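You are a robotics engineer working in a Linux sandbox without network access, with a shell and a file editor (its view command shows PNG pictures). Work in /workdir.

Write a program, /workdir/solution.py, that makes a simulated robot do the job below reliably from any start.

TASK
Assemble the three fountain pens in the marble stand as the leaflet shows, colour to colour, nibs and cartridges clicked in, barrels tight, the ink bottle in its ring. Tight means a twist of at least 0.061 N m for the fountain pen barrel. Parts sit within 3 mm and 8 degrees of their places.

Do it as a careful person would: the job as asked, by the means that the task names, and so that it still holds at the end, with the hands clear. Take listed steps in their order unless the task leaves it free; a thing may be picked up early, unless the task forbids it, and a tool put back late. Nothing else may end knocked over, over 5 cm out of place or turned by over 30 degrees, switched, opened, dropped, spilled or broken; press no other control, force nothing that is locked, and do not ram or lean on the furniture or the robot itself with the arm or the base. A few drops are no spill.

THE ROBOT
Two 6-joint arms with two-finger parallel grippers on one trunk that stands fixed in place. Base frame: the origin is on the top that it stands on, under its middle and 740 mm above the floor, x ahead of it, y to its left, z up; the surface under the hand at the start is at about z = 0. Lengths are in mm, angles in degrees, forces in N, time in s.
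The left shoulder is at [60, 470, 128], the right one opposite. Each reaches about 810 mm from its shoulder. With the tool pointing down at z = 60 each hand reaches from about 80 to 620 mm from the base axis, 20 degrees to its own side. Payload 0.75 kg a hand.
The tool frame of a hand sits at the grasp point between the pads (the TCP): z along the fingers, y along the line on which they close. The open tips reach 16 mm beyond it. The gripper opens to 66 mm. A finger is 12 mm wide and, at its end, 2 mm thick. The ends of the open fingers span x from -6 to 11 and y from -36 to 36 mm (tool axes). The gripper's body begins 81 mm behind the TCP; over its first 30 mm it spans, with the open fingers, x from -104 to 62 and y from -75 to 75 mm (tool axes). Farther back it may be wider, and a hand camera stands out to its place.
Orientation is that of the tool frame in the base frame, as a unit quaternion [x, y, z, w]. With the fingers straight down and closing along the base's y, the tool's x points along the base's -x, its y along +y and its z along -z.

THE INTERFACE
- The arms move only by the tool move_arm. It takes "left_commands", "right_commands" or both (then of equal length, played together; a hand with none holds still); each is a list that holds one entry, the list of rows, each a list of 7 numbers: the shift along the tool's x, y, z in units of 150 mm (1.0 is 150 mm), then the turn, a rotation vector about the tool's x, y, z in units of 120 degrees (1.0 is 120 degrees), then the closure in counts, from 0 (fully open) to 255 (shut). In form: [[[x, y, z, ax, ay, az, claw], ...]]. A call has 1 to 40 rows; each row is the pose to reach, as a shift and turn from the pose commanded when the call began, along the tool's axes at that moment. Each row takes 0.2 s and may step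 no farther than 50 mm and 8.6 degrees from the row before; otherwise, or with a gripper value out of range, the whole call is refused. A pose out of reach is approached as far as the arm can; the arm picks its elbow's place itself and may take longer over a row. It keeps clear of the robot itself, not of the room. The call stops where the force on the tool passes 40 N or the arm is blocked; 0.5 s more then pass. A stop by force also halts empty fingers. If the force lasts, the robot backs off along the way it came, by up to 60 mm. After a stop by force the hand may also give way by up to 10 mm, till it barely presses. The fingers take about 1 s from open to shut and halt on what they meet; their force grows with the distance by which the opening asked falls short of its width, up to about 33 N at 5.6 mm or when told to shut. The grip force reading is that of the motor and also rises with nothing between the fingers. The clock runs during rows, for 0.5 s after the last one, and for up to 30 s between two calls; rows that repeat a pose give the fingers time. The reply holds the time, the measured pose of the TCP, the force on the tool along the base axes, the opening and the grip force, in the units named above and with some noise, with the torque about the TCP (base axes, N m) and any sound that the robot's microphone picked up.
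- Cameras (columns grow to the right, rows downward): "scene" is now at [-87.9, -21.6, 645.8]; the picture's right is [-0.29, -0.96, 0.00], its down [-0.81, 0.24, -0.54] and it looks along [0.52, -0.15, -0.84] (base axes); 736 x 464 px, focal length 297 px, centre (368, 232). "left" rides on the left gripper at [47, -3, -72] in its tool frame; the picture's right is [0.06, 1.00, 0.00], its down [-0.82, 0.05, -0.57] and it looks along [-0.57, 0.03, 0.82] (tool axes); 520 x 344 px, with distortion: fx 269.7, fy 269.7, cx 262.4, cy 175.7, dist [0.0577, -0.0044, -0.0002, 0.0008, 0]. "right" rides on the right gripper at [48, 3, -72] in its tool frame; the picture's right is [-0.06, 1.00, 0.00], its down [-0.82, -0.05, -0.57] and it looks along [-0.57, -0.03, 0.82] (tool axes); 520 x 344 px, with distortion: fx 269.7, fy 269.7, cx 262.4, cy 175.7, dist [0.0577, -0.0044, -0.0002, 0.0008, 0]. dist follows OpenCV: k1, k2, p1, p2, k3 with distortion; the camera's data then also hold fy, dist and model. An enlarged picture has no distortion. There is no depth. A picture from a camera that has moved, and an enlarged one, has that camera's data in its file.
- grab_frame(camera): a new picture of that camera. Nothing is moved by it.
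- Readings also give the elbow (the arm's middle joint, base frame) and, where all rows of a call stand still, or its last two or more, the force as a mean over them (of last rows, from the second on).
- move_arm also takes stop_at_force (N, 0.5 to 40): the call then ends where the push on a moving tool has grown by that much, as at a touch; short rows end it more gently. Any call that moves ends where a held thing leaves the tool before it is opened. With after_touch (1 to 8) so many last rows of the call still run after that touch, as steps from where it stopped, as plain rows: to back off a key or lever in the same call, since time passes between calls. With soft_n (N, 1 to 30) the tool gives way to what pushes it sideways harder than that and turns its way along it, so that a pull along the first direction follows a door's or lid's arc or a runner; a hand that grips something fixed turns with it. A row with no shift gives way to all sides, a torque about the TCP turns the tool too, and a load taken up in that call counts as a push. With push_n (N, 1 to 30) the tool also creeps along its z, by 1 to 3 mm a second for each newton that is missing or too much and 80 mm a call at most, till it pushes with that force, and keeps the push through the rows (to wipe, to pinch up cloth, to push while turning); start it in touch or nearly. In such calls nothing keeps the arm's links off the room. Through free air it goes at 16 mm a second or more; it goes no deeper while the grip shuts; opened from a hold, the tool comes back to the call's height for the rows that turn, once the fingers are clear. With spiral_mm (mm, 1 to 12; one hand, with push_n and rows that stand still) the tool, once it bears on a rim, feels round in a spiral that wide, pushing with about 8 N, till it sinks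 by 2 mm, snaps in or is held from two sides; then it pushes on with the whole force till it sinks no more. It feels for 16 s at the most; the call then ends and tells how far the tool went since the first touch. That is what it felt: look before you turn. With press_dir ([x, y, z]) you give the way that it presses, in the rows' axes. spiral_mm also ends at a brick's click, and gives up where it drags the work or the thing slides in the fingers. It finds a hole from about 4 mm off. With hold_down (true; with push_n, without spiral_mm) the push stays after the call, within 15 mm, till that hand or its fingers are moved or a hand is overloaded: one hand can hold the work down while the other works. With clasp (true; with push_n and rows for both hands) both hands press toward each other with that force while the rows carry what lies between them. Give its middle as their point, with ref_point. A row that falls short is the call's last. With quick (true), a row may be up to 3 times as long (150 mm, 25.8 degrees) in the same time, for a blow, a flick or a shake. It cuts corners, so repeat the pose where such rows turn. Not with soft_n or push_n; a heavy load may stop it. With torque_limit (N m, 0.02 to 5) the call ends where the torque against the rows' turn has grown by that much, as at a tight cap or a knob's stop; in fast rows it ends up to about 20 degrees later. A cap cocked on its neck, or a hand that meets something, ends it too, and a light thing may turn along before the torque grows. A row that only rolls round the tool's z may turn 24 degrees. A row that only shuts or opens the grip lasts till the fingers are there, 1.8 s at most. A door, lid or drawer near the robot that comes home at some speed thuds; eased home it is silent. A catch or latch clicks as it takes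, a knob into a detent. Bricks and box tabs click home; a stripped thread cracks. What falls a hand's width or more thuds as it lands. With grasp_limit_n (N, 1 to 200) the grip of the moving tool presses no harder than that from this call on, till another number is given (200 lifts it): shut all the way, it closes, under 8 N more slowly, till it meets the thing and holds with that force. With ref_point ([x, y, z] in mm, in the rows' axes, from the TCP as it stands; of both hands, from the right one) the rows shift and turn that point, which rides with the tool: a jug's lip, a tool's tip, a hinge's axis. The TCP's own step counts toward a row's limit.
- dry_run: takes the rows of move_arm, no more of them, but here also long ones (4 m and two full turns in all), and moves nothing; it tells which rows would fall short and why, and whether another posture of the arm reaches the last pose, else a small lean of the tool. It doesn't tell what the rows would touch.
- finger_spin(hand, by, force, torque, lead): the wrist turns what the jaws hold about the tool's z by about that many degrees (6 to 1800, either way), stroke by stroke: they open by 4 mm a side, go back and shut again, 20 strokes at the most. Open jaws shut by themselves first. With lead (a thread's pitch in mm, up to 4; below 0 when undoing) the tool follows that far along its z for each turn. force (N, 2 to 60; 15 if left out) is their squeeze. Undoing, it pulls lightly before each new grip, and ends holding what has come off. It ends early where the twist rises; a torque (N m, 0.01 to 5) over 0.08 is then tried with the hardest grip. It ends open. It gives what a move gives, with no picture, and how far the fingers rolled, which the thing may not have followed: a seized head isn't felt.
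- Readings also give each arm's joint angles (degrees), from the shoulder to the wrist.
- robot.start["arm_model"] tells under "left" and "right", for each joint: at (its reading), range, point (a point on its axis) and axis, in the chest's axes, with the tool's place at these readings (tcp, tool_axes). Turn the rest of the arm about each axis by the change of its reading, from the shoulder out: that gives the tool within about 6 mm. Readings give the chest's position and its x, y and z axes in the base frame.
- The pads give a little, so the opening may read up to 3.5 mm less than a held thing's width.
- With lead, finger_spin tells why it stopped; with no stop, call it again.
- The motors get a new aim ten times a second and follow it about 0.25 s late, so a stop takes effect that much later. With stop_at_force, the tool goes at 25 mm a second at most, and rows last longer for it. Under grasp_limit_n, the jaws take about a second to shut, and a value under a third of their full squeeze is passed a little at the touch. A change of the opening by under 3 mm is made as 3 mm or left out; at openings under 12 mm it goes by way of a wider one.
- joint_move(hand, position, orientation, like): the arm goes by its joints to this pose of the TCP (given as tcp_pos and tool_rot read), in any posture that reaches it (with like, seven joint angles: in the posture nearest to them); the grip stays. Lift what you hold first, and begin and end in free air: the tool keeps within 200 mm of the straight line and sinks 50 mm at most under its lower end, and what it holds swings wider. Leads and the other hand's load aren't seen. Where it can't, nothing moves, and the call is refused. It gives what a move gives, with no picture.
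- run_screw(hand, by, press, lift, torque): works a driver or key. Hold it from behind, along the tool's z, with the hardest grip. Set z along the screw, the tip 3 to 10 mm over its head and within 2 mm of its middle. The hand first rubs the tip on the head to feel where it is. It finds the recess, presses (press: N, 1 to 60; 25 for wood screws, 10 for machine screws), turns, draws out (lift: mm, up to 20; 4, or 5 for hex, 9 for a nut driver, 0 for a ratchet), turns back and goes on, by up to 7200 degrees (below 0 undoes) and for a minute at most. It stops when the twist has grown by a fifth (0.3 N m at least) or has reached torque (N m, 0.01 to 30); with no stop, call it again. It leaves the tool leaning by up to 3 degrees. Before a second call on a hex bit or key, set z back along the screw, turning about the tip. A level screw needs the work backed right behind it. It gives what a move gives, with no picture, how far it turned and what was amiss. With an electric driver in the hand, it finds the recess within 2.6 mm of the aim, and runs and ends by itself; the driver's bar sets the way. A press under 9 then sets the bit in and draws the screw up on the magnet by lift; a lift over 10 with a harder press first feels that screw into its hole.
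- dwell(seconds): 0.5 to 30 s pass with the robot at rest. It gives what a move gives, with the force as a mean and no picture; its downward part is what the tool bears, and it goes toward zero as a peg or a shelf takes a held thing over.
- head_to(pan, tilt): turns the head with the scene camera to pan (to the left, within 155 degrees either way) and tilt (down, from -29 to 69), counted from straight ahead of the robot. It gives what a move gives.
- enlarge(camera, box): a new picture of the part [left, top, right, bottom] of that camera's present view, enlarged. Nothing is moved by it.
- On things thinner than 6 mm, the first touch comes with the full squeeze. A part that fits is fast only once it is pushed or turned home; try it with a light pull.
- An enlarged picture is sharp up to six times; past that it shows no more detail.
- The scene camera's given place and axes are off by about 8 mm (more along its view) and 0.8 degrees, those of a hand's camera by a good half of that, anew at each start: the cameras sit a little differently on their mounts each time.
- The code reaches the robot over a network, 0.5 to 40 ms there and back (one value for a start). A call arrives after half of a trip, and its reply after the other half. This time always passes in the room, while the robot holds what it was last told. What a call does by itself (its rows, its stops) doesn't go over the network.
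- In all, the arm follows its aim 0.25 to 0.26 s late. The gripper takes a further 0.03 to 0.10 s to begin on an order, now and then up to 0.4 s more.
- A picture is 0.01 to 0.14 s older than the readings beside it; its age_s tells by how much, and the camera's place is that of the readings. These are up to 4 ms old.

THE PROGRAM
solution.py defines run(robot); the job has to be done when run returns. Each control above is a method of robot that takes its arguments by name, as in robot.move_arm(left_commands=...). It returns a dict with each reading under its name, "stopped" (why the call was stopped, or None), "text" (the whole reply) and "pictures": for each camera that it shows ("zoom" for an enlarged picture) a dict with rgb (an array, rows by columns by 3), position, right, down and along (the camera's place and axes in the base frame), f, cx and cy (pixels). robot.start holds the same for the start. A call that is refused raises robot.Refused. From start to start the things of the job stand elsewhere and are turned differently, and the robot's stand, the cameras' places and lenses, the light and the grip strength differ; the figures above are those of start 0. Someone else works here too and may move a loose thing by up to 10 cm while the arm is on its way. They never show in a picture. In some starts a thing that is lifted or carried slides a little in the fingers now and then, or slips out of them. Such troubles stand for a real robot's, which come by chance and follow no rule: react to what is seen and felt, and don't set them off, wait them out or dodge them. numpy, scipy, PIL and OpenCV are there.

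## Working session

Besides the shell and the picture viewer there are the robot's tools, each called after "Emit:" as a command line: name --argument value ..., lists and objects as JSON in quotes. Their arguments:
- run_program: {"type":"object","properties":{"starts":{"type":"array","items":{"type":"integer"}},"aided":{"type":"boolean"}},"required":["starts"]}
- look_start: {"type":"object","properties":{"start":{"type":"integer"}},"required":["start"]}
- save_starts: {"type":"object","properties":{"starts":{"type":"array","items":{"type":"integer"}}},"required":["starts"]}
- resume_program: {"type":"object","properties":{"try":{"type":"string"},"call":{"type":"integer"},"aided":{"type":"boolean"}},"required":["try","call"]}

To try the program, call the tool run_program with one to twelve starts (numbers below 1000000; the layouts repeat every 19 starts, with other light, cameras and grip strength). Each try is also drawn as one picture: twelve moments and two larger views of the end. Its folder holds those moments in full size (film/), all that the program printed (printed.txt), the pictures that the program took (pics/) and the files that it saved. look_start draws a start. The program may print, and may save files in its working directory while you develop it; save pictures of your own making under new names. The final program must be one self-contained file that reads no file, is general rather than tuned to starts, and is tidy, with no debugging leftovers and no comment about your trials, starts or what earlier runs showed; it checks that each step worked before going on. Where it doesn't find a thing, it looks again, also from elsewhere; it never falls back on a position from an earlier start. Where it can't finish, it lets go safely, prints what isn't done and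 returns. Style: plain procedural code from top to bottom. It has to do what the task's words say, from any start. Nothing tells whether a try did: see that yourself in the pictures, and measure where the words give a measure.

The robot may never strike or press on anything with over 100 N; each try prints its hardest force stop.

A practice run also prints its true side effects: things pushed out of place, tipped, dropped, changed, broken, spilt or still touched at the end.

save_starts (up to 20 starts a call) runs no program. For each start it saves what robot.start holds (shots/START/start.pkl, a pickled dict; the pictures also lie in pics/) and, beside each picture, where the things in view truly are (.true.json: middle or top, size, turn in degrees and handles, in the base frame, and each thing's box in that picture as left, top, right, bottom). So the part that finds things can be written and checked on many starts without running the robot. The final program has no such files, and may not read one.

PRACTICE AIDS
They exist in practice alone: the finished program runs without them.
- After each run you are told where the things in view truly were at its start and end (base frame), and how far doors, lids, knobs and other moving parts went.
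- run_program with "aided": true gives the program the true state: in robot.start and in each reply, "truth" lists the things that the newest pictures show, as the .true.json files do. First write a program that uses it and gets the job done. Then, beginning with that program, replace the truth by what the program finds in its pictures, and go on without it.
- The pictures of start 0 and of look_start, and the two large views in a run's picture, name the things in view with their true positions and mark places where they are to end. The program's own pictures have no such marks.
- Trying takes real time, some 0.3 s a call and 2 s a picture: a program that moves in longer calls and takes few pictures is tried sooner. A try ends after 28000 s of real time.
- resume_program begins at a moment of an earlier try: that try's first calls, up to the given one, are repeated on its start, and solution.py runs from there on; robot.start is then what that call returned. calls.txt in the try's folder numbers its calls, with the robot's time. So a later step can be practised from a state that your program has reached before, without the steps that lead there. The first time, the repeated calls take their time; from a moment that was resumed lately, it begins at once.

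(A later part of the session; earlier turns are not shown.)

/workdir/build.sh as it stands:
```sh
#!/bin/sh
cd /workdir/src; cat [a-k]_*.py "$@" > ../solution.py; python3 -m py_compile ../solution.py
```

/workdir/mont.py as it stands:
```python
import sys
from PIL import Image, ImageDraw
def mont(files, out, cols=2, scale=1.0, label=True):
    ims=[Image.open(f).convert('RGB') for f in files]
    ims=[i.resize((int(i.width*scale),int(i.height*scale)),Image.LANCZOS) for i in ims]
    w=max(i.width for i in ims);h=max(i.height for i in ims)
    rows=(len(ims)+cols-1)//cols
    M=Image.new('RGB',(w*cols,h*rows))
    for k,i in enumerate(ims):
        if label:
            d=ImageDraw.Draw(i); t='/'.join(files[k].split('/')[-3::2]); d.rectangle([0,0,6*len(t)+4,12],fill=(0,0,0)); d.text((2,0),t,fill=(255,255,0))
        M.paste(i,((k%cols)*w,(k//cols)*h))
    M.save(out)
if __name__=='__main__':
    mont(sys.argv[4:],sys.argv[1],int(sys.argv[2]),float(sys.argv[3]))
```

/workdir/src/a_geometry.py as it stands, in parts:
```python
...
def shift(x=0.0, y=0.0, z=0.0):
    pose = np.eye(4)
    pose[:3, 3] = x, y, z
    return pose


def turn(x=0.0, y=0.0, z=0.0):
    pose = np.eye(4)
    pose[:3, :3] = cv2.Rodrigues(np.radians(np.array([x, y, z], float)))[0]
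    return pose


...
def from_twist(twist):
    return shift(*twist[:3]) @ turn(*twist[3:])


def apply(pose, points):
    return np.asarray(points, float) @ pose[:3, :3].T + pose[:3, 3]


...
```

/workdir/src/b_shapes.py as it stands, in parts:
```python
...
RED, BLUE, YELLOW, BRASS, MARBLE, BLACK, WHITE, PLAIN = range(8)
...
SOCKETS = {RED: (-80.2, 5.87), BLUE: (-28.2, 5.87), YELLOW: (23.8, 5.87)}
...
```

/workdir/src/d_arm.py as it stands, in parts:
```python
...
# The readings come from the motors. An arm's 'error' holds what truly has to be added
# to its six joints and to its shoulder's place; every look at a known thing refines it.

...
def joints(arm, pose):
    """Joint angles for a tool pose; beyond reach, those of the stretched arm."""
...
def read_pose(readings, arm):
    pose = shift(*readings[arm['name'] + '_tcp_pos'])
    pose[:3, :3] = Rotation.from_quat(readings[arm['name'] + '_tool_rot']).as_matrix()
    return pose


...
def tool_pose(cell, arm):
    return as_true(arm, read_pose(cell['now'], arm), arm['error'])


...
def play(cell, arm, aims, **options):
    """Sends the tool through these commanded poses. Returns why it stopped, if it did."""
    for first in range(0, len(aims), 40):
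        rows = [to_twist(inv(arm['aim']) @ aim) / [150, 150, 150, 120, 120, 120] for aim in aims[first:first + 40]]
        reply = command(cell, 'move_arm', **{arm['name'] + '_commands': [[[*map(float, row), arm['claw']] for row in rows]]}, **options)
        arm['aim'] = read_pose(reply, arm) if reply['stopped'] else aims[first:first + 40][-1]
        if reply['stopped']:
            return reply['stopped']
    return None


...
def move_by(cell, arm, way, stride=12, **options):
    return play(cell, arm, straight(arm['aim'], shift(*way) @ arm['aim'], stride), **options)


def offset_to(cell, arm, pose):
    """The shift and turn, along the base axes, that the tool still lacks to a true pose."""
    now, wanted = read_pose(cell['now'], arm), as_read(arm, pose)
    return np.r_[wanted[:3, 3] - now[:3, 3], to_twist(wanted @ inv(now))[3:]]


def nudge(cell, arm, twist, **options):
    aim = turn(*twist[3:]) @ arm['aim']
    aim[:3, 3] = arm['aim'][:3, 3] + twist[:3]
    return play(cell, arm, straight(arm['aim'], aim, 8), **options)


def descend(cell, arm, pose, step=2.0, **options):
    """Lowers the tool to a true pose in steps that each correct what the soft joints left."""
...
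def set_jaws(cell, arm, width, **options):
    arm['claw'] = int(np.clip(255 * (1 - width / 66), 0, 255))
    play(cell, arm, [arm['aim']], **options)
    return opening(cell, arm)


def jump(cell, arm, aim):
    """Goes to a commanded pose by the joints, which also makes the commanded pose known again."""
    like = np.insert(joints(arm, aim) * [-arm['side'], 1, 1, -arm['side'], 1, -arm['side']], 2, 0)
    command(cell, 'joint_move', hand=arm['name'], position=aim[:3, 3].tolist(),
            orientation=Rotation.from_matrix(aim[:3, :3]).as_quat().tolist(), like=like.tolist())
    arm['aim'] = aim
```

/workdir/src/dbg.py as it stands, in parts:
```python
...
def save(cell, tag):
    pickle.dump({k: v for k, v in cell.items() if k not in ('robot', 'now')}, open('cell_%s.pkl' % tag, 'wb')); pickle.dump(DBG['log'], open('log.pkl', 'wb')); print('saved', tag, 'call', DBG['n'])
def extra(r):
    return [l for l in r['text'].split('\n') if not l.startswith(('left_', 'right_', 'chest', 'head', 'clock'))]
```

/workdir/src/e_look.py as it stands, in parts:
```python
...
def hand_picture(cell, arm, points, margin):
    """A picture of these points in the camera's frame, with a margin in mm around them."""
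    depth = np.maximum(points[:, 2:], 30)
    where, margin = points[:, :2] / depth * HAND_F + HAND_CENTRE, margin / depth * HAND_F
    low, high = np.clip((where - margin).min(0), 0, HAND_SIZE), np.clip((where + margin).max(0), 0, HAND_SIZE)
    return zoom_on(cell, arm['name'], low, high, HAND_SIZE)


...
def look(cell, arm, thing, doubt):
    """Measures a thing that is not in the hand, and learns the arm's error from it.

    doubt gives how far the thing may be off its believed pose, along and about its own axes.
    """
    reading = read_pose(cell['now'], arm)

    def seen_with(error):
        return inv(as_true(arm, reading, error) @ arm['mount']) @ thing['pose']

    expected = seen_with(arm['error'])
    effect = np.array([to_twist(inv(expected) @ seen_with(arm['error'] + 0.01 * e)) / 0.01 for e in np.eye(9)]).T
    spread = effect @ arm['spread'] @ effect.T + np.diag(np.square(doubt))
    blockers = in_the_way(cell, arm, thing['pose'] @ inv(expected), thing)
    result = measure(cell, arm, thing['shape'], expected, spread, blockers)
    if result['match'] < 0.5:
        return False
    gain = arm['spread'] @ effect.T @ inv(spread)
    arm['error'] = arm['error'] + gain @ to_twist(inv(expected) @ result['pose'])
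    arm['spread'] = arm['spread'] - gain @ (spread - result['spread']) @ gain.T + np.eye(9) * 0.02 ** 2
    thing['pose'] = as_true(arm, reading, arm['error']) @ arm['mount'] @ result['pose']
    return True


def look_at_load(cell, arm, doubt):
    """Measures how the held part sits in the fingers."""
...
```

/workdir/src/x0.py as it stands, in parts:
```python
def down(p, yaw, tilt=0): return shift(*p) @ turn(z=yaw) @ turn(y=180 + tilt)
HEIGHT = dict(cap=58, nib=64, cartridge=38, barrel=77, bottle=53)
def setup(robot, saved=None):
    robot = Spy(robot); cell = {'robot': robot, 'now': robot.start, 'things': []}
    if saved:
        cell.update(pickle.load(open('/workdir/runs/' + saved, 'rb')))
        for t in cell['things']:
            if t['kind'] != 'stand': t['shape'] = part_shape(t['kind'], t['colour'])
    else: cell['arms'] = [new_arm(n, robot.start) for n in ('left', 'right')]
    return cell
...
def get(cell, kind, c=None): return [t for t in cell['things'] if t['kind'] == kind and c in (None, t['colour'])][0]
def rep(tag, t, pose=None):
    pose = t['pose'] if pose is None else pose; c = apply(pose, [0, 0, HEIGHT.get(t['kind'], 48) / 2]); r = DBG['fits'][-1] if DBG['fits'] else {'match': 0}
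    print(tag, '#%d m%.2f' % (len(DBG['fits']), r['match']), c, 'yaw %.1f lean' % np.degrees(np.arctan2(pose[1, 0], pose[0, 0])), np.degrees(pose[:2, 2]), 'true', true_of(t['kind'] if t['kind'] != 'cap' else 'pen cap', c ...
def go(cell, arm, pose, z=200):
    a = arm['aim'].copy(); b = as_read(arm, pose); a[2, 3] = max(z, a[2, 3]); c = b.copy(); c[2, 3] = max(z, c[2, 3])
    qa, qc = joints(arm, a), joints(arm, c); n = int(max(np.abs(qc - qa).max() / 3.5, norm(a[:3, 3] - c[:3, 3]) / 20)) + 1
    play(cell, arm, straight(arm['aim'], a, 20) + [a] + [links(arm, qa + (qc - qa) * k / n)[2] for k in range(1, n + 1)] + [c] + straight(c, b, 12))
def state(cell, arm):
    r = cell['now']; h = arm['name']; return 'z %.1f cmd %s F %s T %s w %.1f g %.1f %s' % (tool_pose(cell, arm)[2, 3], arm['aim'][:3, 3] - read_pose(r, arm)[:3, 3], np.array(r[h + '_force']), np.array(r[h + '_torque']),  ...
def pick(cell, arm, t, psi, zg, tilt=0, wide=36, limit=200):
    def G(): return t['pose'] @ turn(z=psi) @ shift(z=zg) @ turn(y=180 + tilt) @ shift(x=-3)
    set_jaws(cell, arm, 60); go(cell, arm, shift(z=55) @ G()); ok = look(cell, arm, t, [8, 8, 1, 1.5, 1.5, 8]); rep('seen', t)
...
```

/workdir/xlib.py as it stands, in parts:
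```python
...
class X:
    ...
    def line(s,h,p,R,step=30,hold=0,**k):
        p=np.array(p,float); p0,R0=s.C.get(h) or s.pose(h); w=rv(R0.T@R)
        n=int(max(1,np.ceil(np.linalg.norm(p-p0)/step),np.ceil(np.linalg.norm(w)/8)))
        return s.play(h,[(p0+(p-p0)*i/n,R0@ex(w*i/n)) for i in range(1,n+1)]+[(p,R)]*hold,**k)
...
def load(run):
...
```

View /workdir/tmp/a.png

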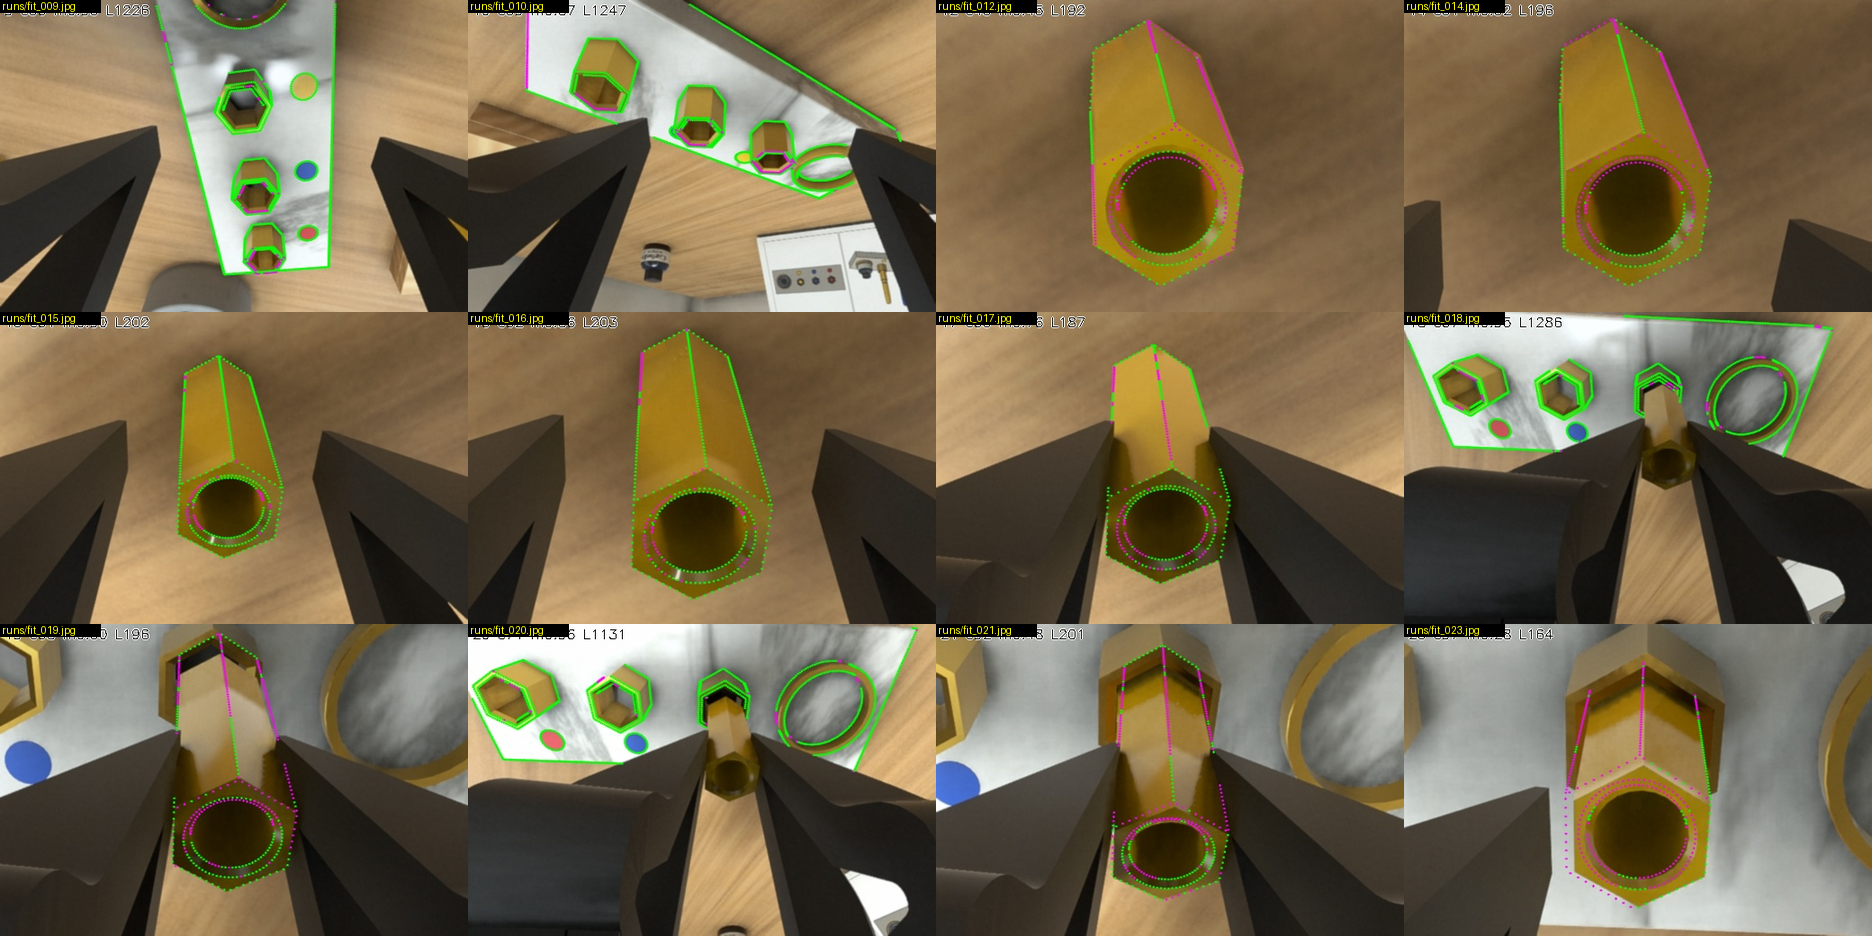

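```bash
cd /workdir/src; sed -i "s/result\['match'\] < 0.5/result['match'] < 0.3/" e_look.py
python3 - <<'E'
s=open('x0.py').read()
s=s.replace("@ turn(y=180 + tilt) @ shift(x=-3)","@ turn(y=180 + tilt) @ shift(-3, 0, -10)")
s+='''
def show(cell, arm, other, t, tag):
    side = arm['side']; c = np.array([270, 0, 230.]); yaw = 90 * side
    R = down((0, 0, 0), yaw, -45); go(cell, other, shift(*(c - apply(R @ other['mount'], [0, -25, 150]))) @ R, 260)
    for k, (y, lean) in enumerate(((-yaw, 0), (-yaw + 70, 0), (-yaw, -55))):
        R = down((0, 0, 0), y, lean); mid = apply(t['grip'], [0, 0, HEIGHT[t['kind']] / 2]); go(cell, arm, shift(*(c - apply(R, mid))) @ R, 240); descend(cell, arm, shift(0, 0, -3) @ shift(*(c - apply(R, mid))) @ R, 4)
        T = inv(tool_pose(cell, other) @ other['mount']) @ tool_pose(cell, arm) @ t['grip']
        p = hand_picture(cell, other, apply(T, [[0, 0, 0], [0, 0, HEIGHT[t['kind']]]]), 16); pickle.dump((p, T), open('show_%s_%d.pkl' % (tag, k), 'wb')); cv2.imwrite('show_%s_%d.png' % (tag, k), p['rgb'][:, :, ::-1])
    go(cell, arm, down(c + [0, 60 * side, 30], -yaw), 260); go(cell, other, down((300, 470 * other['side'], 280), 0), 260)
def insert(cell, arm, t, target, ht, psi, start, steps, step=2):
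    def goal(z): return target['pose'] @ shift(z=ht + z) @ turn(z=psi) @ inv(t['grip'])
    set_z = goal(start + 15) @ shift(x=-22); go(cell, arm, set_z); look(cell, arm, target, [5, 5, .5, 1, 1, 3]); rep('target', target)
    look_at_load(cell, arm, [1, .3, 1, .5, 1.5, 1]); rep('held', t, tool_pose(cell, arm) @ t['grip'])
    descend(cell, arm, goal(start)); print('lack', offset_to(cell, arm, goal(start))); cell['robot'].grab_frame(camera=arm['name']); rep('held', t, tool_pose(cell, arm) @ t['grip'])
    for k in range(steps):
        lack = offset_to(cell, arm, goal(0)); tw = .5 * lack; tw[2] = -step; nudge(cell, arm, tw); print(offset_to(cell, arm, goal(0))[:3], state(cell, arm))
        if cell['now']['stopped'] or cell['now'][arm['name'] + '_force'][2] > 32 or any('click' in e for e in extra(cell['now'])): break
    cell['robot'].grab_frame(camera=arm['name']); t['pose'] = tool_pose(cell, arm) @ t['grip']; rep('in', t)
'''
open('x0.py','w').write(s)
E
cat > x1.py <<'E'
def run(robot):
    cell = setup(robot, '009_start14/cell_b.pkl'); L, R = cell['arms']; st = get(cell, 'stand'); cap = get(cell, 'cap', YELLOW)
    cap['pose'] = st['pose'] @ shift(*SOCKETS[YELLOW], 24)
    red = get(cell, 'cap', RED); pick(cell, L, red, 90, 43); show(cell, L, R, red, 'cap')
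    goal = lambda z: st['pose'] @ shift(*SOCKETS[RED], z) @ turn(z=-120) @ inv(red['grip'])
    go(cell, L, goal(70)); look(cell, L, st, [5, 5, .3, .1, .1, 3]); descend(cell, L, goal(25)); print(offset_to(cell, L, goal(25)), state(cell, L))
    set_jaws(cell, L, 36); L['load'] = None; red['pose'] = goal(24) @ red['grip']; move_by(cell, L, [0, 0, 50]); look(cell, L, red, [2, 2, 1, 1, 1, 4]); rep('placed', red)
    cap['pose'] = st['pose'] @ shift(*SOCKETS[YELLOW], 24)
    nib = get(cell, 'nib', YELLOW); pick(cell, L, nib, -40, 51); show(cell, L, R, nib, 'nib'); save(cell, 'a')
    insert(cell, L, nib, cap, 58 - 42, -60, 48, 45)
    save(cell, 'b')
E
../build.sh dbg.py x0.py x1.py
```

```text
(no output)
```

Emit:
resume_program --try "009_start14" --call 97 --aided true

```text
start 14: the program ran to its end; ended at 348 s after 188 calls; force stops 0; side effects: fp nib yellow is still touched; picture: runs/010_start14/film.png
truly, at the start (base frame, mm): marble pen stand middle [190.0, -10.0, 24.0], turned 21.0 degrees; fountain pen cap middle [172.0, 265.0, 29.0], turned -178.0 degrees; fountain pen cap middle [306.0, 356.0, 29.0], turned 78.0 degrees; fountain pen cap middle [112.0, 165.0, 29.0], turned -62.0 degrees; ink bottle middle [365.0, -297.0, 27.0], turned 157.0 degrees; nib section middle [327.0, 159.0, 44.0], turned 77.0 degrees; ink cartridge middle [143.0, -260.0, 37.0], turned 110.0 degrees; fountain pen barrel middle [181.0, -198.0, 57.0], turned 110.0 degrees; nib section middle [348.0, 246.0, 44.0], turned 77.0 degrees; ink cartridge middle [127.0, -218.0, 37.0], turned 110.0 degrees; fountain pen barrel middle [196.0, -240.0, 57.0], turned 110.0 degrees; nib section middle [338.0, 203.0, 44.0], turned 77.0 degrees; ink cartridge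 middle [112.0, -176.0, 37.0], turned 110.0 degrees; fountain pen barrel middle [165.0, -156.0, 57.0], turned 110.0 degrees; letter block middle [313.0, 565.0, 21.0], turned -90.0 degrees; thumb nut middle [405.0, 590.0, 7.0], turned 90.0 degrees
truly, at the end (base frame, mm): marble pen stand middle [190.0, -6.0, 24.0], turned 19.0 degrees; fountain pen cap middle [112.0, -26.0, 53.0], turned -101.0 degrees; fountain pen cap middle [306.0, 356.0, 29.0], turned 78.0 degrees; fountain pen cap middle [211.0, 7.0, 53.0], turned -100.0 degrees; ink bottle middle [365.0, -297.0, 27.0], turned 157.0 degrees; ink cartridge middle [143.0, -260.0, 37.0], turned 110.0 degrees; fountain pen barrel middle [181.0, -198.0, 57.0], turned 110.0 degrees; ink cartridge middle [127.0, -218.0, 37.0], turned 110.0 degrees; fountain pen barrel middle [196.0, -240.0, 57.0], turned 110.0 degrees; nib section middle [211.0, 7.0, 72.0], turned 38.0 degrees; ink cartridge middle [112.0, -176.0, 37.0], turned 110.0 degrees; fountain pen barrel middle [165.0, -156.0, 57.0], turned 110.0 degrees; cartridge holder middle [155.0, -208.0, 16.0], turned -70.0 degrees; nib holder middle [305.0, 212.0, 27.0], turned -103.0 degrees; fountain pen leaflet middle [552.0, 44.0, 133.0], turned -104.0 degrees
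 ] z 112.0 cmd [ 0.22 -1.63  5.28] F [-0.5  1.4  3.2] T [0.18 0.16 0.05] w 13.9 g 32.7 []
[ 0.91  0.6  -8.7 ] z 110.9 cmd [ 0.98 -0.63  4.28] F [ 0.6 -3.5  3.5] T [ 0.24 -0.02  0.01] w 13.9 g 32.5 []
[ 1.01  0.2  -6.5 ] z 108.7 cmd [ 1.53 -0.73  4.48] F [-0.2 -2.3  4.9] T [ 0.23 -0.03  0.03] w 13.9 g 33.0 []
[ 0.31  0.5  -5.1 ] z 107.3 cmd [ 1.34 -0.33  3.88] F [ 0.1 -1.   2.7] T [0.23 0.01 0.  ] w 13.9 g 33.0 []
[ 0.31  0.2  -3.3 ] z 105.5 cmd [ 1.49 -0.38  3.68] F [-0.6 -2.1  3.9] T [ 0.27  0.01 -0.04] w 13.9 g 33.2 []
[-0.19  0.4  -1.  ] z 103.2 cmd [ 1.14 -0.08  3.98] F [ 0.  -1.6  5. ] T [ 0.2  -0.02 -0.04] w 13.9 g 32.9 []
[-0.19  1.   -0.4 ] z 102.6 cmd [1.05 0.72 2.58] F [ 3.3 -7.4  9. ] T [ 0.3  -0.05 -0.05] w 13.9 g 32.9 []
[-0.49  1.2  -0.2 ] z 102.5 cmd [0.65 1.42 0.78] F [ 2.3 -6.   9.7] T [ 0.14 -0.03  0.  ] w 13.9 g 32.5 []
[-0.39  1.2  -0.  ] z 102.3 cmd [ 0.5   2.02 -1.02] F [ 3.1 -9.8 13.6] T [0.34 0.03 0.  ] w 13.9 g 32.6 []
[-0.39  1.2   0.1 ] z 102.1 cmd [ 0.31  2.62 -2.92] F [ 1.9 -5.9 13.3] T [-0.03 -0.21 -0.02] w 13.9 g 33.5 []
[-0.39  1.    0.1 ] z 102.1 cmd [ 0.11  3.02 -4.92] F [ 0.8 -3.2 13.8] T [-0.11 -0.22 -0.03] w 13.9 g 33.1 []
[0.31 0.5  1.1 ] z 101.1 cmd [ 0.62  3.01 -5.92] F [ 1.8 -5.8 15.6] T [ 0.22 -0.02 -0.04] w 13.9 g 33.2 ['heard: snap']
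[0.41 0.5  1.2 ] z 101.0 cmd [ 0.87  3.26 -7.82] F [ 3.3 -8.6 18.6] T [ 0.35  0.11 -0.05] w 14.2 g 33.0 []
[0.51 0.4  1.2 ] z 101.0 cmd [ 1.17  3.41 -9.82] F [-1.1  2.7 16.2] T [ 0.03 -0.02  0.01] w 14.2 g 33.5 []
[0.41 0.4  1.2 ] z 101.0 cmd [  1.33   3.61 -11.82] F [-2.6  9.  15.3] T [-0.27 -0.05  0.02] w 14.2 g 33.3 []
[0.31 0.4  1.3 ] z 100.9 cmd [  1.43   3.81 -13.72] F [-1.9  5.9 20.3] T [0.22 0.06 0.  ] w 14.2 g 32.9 []
[0.11 1.   1.3 ] z 100.9 cmd [  1.39   4.61 -15.72] F [ 0.3 -2.6 24.8] T [0.36 0.11 0.01] w 14.2 g 32.8 []
[0.11 0.9  1.4 ] z 100.8 cmd [  1.44   5.01 -17.62] F [-1.6  2.9 22.8] T [0.14 0.03 0.02] w 14.2 g 33.1 []
[0.01 1.   1.5 ] z 100.8 cmd [  1.39   5.56 -19.52] F [-0.6  1.8 26.8] T [ 0.34  0.19 -0.01] w 14.2 g 33.4 []
[0.01 0.9  1.6 ] z 100.7 cmd [  1.4    5.96 -21.42] F [-3.  10.2 23.8] T [-0.12 -0.07 -0.02] w 14.2 g 32.9 []
[0.01 1.1  1.3 ] z 101.0 cmd [  1.4    6.61 -23.72] F [-0.3 -2.8 31.1] T [ 0.38  0.1  -0.05] w 14.2 g 32.6 []
[0.21 1.3  1.9 ] z 100.3 cmd [  1.6    7.36 -25.12] F [-2.4  2.9 27.5] T [ 0.01 -0.14 -0.06] w 14.2 g 32.7 []
in #19 m0.30 [211.84   7.    69.96] yaw -40.2 lean [-0.72  1.07] true ([211.0, 7.0, 72.0], 38.0, 1)
saved b call 188
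```

```bash
cd /workdir; head -48 runs/010_start14/printed.txt | cut -c1-200; python3 mont.py tmp/a.png 3 1.2 runs/010_start14/show*.png;  python3 mont.py tmp/b.png 5 0.75 runs/010_start14/fit_0{06,07,08,09,10,12,14,15,16,17,18,19}.jpg
```

```text
seen #2 m0.74 [171.85 268.9   30.74] yaw -177.0 lean [-0.12  0.66] true ([172.0, 265.0, 29.0], -178.0, 0)
seen #4 m0.86 [171.8  269.08  30.42] yaw -176.6 lean [-0.3   0.95] true ([172.0, 265.0, 29.0], -178.0, 0)
lack [ 0.84 -0.55  1.04 -0.28 -0.11  0.11]
seen #6 m0.75 [171.95 268.42  29.75] yaw -175.9 lean [-0.5   1.16] true ([172.0, 265.0, 29.0], -178.0, 0)
before [ -1.18   1.13 -52.86   0.27  -0.5    0.85]
shut z 52.9 cmd [ 1.   -1.17  2.03] F [-0.1 -1.   3.7] T [ 0.22  0.04 -0.08] w 15.4 g 32.5 []
after [ -1.18  -0.75 -52.63  -0.69  -0.38   0.11] z 116.1 cmd [ 2.4  -3.47  8.53] F [ 0.7 -0.2 -6.9] T [-0.22 -0.02  0.05] w 15.4 g 33.3 []
held #7 m0.90 [169.58 271.84  92.5 ] yaw -176.2 lean [1.03 0.16] true ([169.0, 268.0, 93.0], -178.0, 2)
[ WARN:0@41.251] global loadsave.cpp:1063 imwrite_ Unsupported depth image for selected encoder is fallbacked to CV_8U.
[ 0.37  0.32 -0.39 -0.1   0.1   0.2 ] z 78.0 cmd [ 25.05  13.37 -26.78] F [-6.7  1.6 26.4] T [-0.27 -0.21 -0.03] w 15.4 g 32.9 []
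placed #9 m0.34 [113.67 -26.71  52.58] yaw -100.3 lean [-0.13  0.62] true ([112.0, -26.0, 53.0], -101.0, 0)
seen #11 m0.14 [338. 203.  44.] yaw 0.0 lean [0. 0.] true ([338.0, 203.0, 44.0], 77.0, 0)
seen #13 m0.14 [338. 203.  44.] yaw 0.0 lean [0. 0.] true ([338.0, 203.0, 44.0], 77.0, 0)
lack [-0.1   0.11  0.62  0.07  0.34  0.02]
seen #15 m0.14 [338. 203.  44.] yaw 0.0 lean [0. 0.] true ([338.0, 203.0, 44.0], 77.0, 0)
before [ -3.5   -0.11 -60.39  -0.15   0.31   0.03]
shut z 71.9 cmd [0.42 0.31 2.5 ] F [ 1.3 -1.5  6.9] T [0.17 0.16 0.01] w 13.9 g 32.6 []
after [ -4.35  -0.3  -62.14  -0.1    0.28   0.07] z 128.8 cmd [ 3.12 -3.19 15.4 ] F [-0.6 -0.2 -7. ] T [-0.19 -0.12  0.02] w 13.9 g 33.8 []
held #16 m0.34 [333.61 207.04  98.79] yaw 0.5 lean [ 1.64 -1.19] true ([334.0, 206.0, 101.0], 77.0, 2)
saved a call 137
target #18 m0.35 [212.17   8.49  52.9 ] yaw 20.2 lean [-0.56  0.43] true ([210.0, 8.0, 53.0], -101.0, 0)
held #19 m0.30 [214.64 -12.75 120.51] yaw -38.0 lean [ 0.78 -2.19] true ([213.0, -14.0, 121.0], 39.0, 2)
lack [-4.07 22.83 -0.36 -2.68 -1.36 -1.5 ]
held #19 m0.30 [214.64 -12.75 120.51] yaw -38.0 lean [ 0.78 -2.19] true ([213.0, -14.0, 121.0], 39.0, 2)
[ -0.59  12.4  -42.5 ] z 144.7 cmd [ 1.14  1.44 18.48] F [  6.  -19.4   2.8] T [0.13 0.18 0.02] w 13.9 g 32.9 []
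[  0.31   6.3  -41.5 ] z 143.7 cmd [ 1.74  1.54 17.48] F [  4.9 -17.4   1.8] T [0.15 0.16 0.02] w 13.9 g 33.1 []
[ -0.19   2.8  -39.1 ] z 141.3 cmd [ 1.39  1.19 17.88] F [  5.4 -18.5   2.3] T [0.2  0.05 0.05] w 13.9 g 32.9 []
[  0.31   0.8  -37.  ] z 139.2 cmd [ 1.8   0.59 17.98] F [  4.7 -15.9   0.1] T [0.14 0.16 0.03] w 13.9 g 33.6 []
[  0.41   0.7  -35.7 ] z 137.9 cmd [ 2.05  0.89 17.28] F [  5.2 -17.8   1.9] T [0.18 0.19 0.05] w 13.9 g 33.0 []
[  0.41   0.4  -34.6 ] z 136.8 cmd [ 2.26  0.94 16.38] F [  5.3 -16.    2.3] T [ 0.16  0.18 -0.01] w 13.9 g 33.2 []
[  0.41  -0.4  -32.  ] z 134.2 cmd [ 2.46  0.34 16.98] F [  5.5 -17.1   1.8] T [0.19 0.18 0.  ] w 13.9 g 33.0 []
[ -0.59  -0.4  -30.3 ] z 132.5 cmd [ 1.66  0.14 16.68] F [  5.4 -15.3   1.8] T [ 0.17  0.15 -0.01] w 13.9 g 33.4 []
[ -0.69  -0.1  -29.4 ] z 131.6 cmd [ 1.27  0.24 15.58] F [  5.2 -14.9   2.8] T [ 0.15  0.13 -0.01] w 13.9 g 33.3 []
[ -1.39  -0.8  -28.7 ] z 130.9 cmd [ 0.22 -0.51 14.28] F [  5.5 -14.2   1.5] T [0.18 0.16 0.05] w 13.9 g 32.8 []
[ -1.49  -0.5  -27.6 ] z 129.8 cmd [-0.58 -0.61 13.38] F [  5.5 -12.4   2.7] T [ 0.19  0.16 -0.04] w 13.9 g 32.6 []
[ -1.39  -0.6  -26.5 ] z 128.7 cmd [-1.22 -0.97 12.48] F [  3.7 -12.1   2.2] T [ 0.2   0.02 -0.03] w 13.9 g 32.6 []
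[ -0.09   0.1  -26.2 ] z 128.4 cmd [-0.62 -0.57 10.78] F [ 1.4 -3.8 -0.1] T [-0.18  0.04 -0.01] w 13.9 g 33.0 []
[ -0.19  -0.   -26.1 ] z 128.3 cmd [-0.76 -0.62  8.88] F [ 3.  -7.8  3.6] T [0.15 0.19 0.  ] w 13.9 g 33.0 []
[ -0.59  -0.4  -25.7 ] z 127.9 cmd [-1.26 -1.02  7.28] F [ 1.4 -3.9  1.6] T [-0.18  0.08  0.  ] w 13.9 g 32.9 []
[  0.21  -0.2  -25.6 ] z 127.8 cmd [-0.76 -1.02  5.38] F [ 2.  -4.3  3.3] T [ 0.08  0.13 -0.02] w 13.9 g 33.2 []
[  0.31  -0.   -25.  ] z 127.2 cmd [-0.55 -0.92  3.98] F [-1.   2.   1.6] T [-0.01 -0.09  0.01] w 13.9 g 32.7 []
[  0.41  -0.1  -23.3 ] z 125.5 cmd [-0.3  -1.02  3.68] F [ 0.3 -2.4  5.2] T [0.26 0.   0.  ] w 13.9 g 32.9 []
[  0.71  -0.6  -18.9 ] z 121.1 cmd [ 0.2  -1.57  6.08] F [-1.6  5.7  0. ] T [-0.18 -0.06  0.  ] w 13.9 g 33.0 []
[  0.11   0.4  -18.1 ] z 120.3 cmd [-0.04 -0.87  4.88] F [ 1.4 -4.   5.2] T [0.18 0.15 0.01] w 13.9 g 33.0 []
[  0.01   1.1  -16.9 ] z 119.1 cmd [-0.09  0.03  4.08] F [ 1.5 -2.7  4.2] T [ 0.2   0.17 -0.01] w 13.9 g 32.9 []
[  0.01  -0.2  -13.3 ] z 115.5 cmd [-0.08 -0.72  5.68] F [ 2.2 -3.8  4.3] T [0.22 0.17 0.02] w 13.9 g 33.2 []
[  0.01  -0.4  -10.8 ] z 113.0 cmd [-0.08 -1.03  6.18] F [ 1.3 -4.9  3.8] T [0.21 0.17 0.05] w 13.9 g 33.0 []
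[ 0.31 -0.8  -9.7 ] z 112.0 cmd [ 0.22 -1.63  5.28] F [-0.5  1.4  3.2] T [0.18 0.16 0.05] w 13.9 g 32.7 []
```

View /workdir/tmp/a.png

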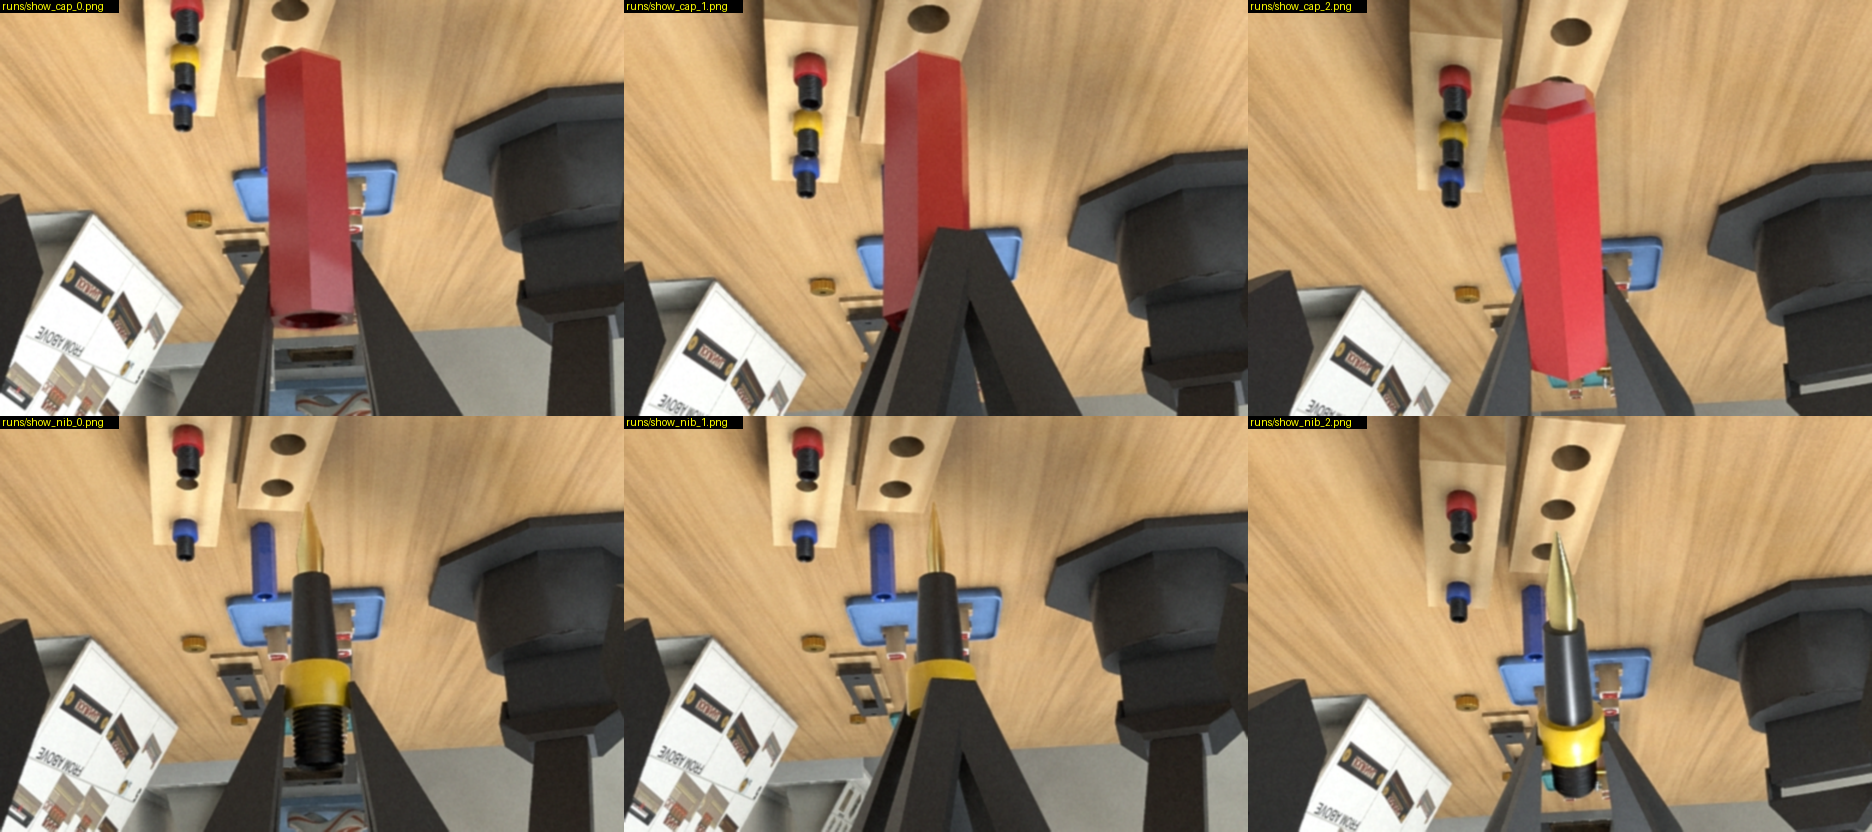

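View /workdir/tmp/b.png

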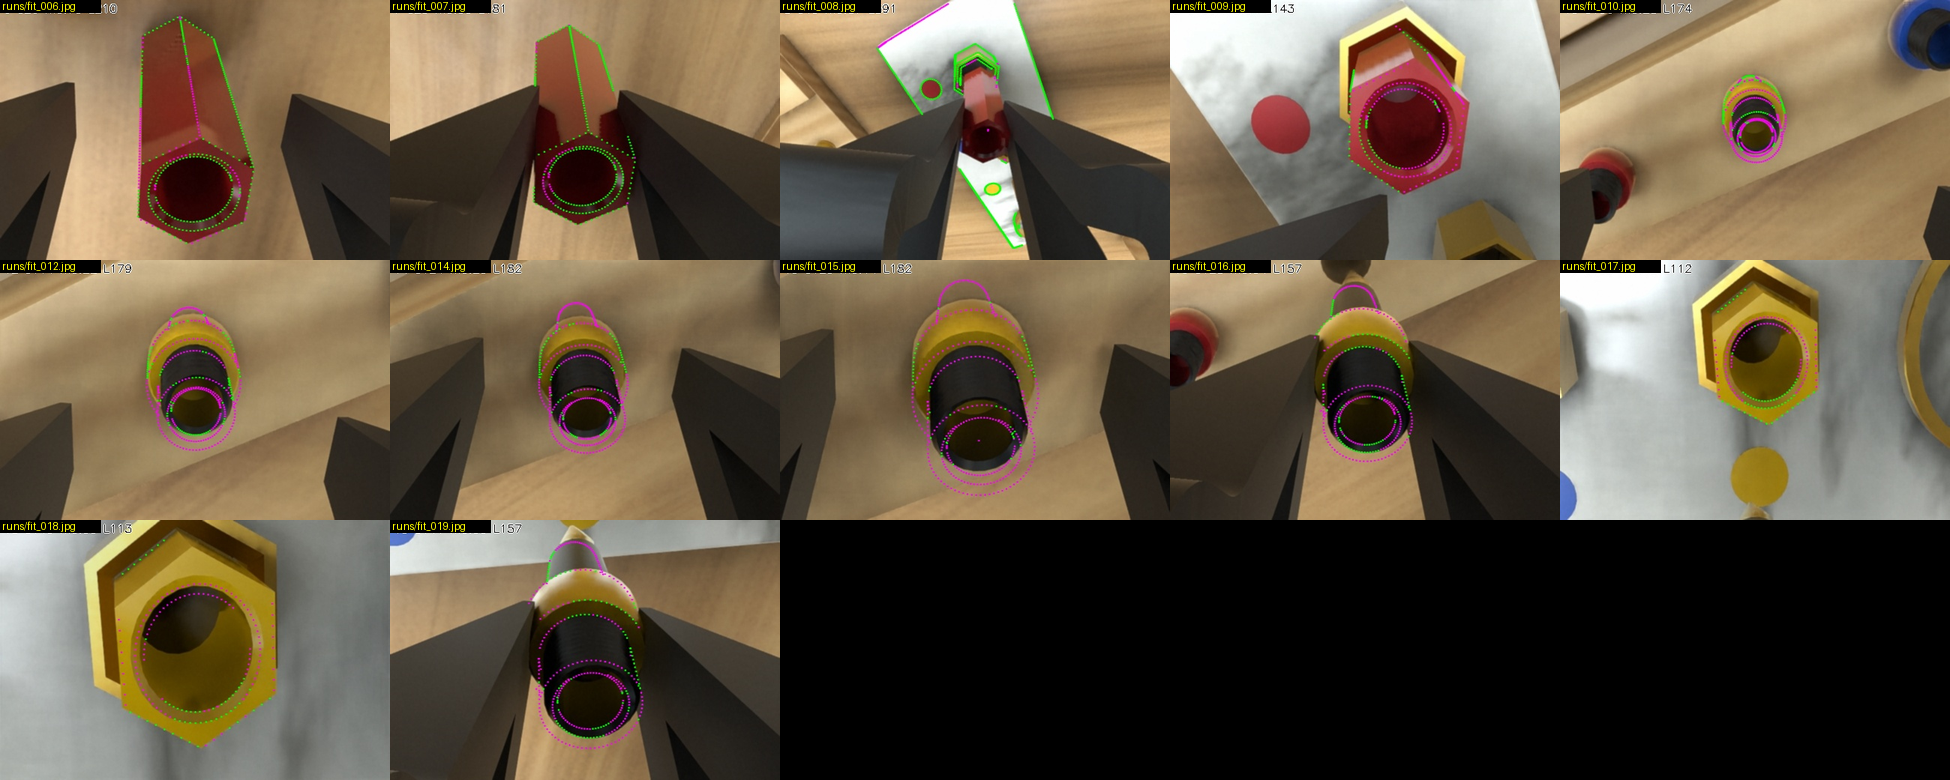

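```bash
cd /workdir; cat > lib.py <<'E'
import glob
for f in sorted(glob.glob('/workdir/src/[a-k]_*.py')): exec(compile(open(f).read(), f, 'exec'))
import pickle
np.set_printoptions(precision=2, suppress=True, linewidth=220)
E
cat > t2.py <<'E'
from lib import *
L=pickle.load(open('runs/009_start14/log.pkl','rb'))+pickle.load(open('runs/010_start14/log.pkl','rb'))
out={}
for name,side in(('left',1),('right',-1)):
    arm={'name':name,'side':side,'shoulder':np.array([60.,470*side,128])}; aim=None; q0=None; rows=[]
    for i,e in enumerate(L):
        if e['name']=='joint_move' and e['args']['hand']==name:
            aim=shift(*e['args']['position']); aim[:3,:3]=Rotation.from_quat(e['args']['orientation']).as_matrix()
        elif e['name']=='move_arm' and name+'_commands' in e['args']:
            aim=aim@from_twist(np.array(e['args'][name+'_commands'][0][-1][:6])*[150,150,150,120,120,120])
        else: continue
        q=joints(arm,read_pose(e['r'],arm)); qc=joints(arm,aim)
        if q0 is not None: rows.append(np.r_[i,q-q0,qc-q,qc-qc0,q,e['r'][name+'_force']])
        q0=q; qc0=qc
    out[name]=np.array(rows)
R=out['left']; print(len(R))
import matplotlib; matplotlib.use('Agg'); import matplotlib.pyplot as plt
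f,A=plt.subplots(6,1,figsize=(18,13))
for j in range(6):
    d=R[:,1+j]; A[j].plot(R[:,7+j],'k-',lw=.5); A[j].scatter(np.arange(len(R)),R[:,7+j],c=np.where(d>.08,'r',np.where(d<-.08,'b','g')),s=np.where(np.abs(d)>2,60,14)); A[j].grid(); A[j].set_ylim(*[(-.6,.6),(-3,1),(-1.5,1.5),(-1,1),(-1,1),(-1,1)][j])
plt.tight_layout(); plt.savefig('tmp/a.png',dpi=90)
E
python3 t2.py
```

```text
210Traceback (most recent call last):
  File "/workdir/t2.py", line 17, in <module>
    import matplotlib; matplotlib.use('Agg'); import matplotlib.pyplot as plt
    ^^^^^^^^^^^^^^^^^
ModuleNotFoundError: No module named 'matplotlib'
```

View /workdir/tmp/a.png

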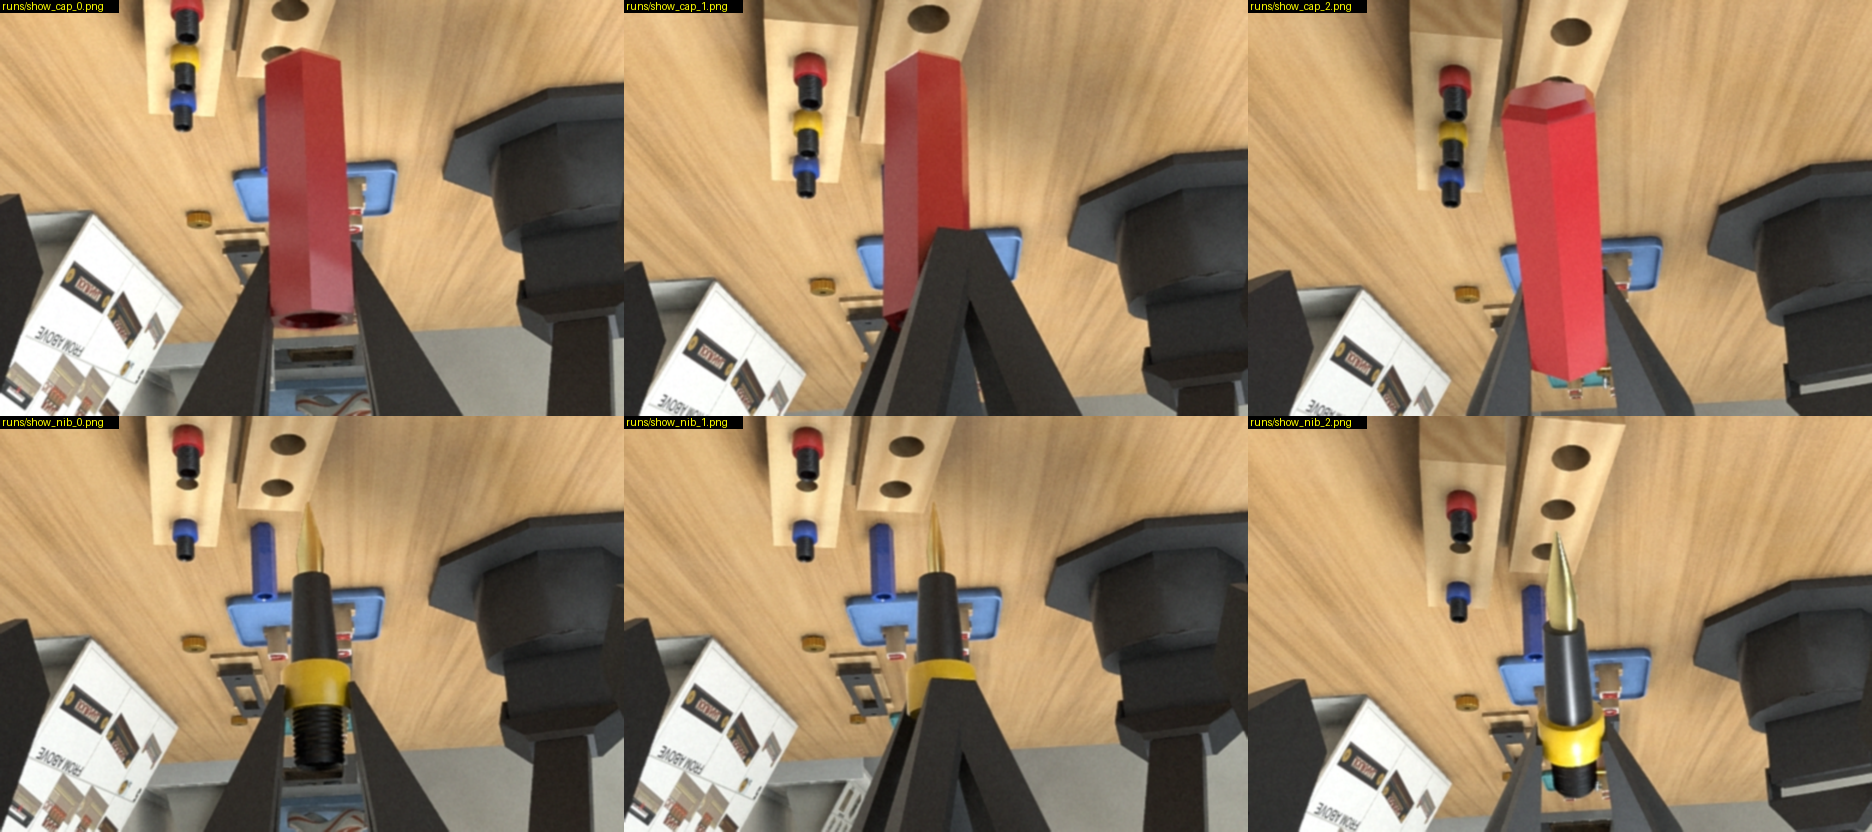

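```bash
cd /workdir; python3 - <<'E'
s=open('t2.py').read().split('import matplotlib')[0]
s+='''
im=np.full((6*200,1700,3),255,np.uint8)
for j in range(6):
    lo,hi=[(-.6,.6),(-3,1),(-1.5,1.5),(-1,1),(-1,1),(-1,1)][j]; Y=lambda v:int(200*j+195-190*(np.clip(v,lo,hi)-lo)/(hi-lo))
    for g in np.linspace(lo,hi,5): cv2.line(im,(0,Y(g)),(1700,Y(g)),(210,210,210)); cv2.putText(im,'%.2f'%g,(0,Y(g)),0,.4,(0,0,0))
    for k,r in enumerate(R):
        d=r[1+j]; cv2.circle(im,(50+int(k*7.8),Y(r[7+j])),5 if abs(d)>2 else 3,(0,0,255) if d>.08 else (255,0,0) if d<-.08 else (0,170,0),-1)
cv2.imwrite('tmp/a.png',im)
'''
open('t2.py','w').write(s)
E
python3 t2.py
```

```text
210
```

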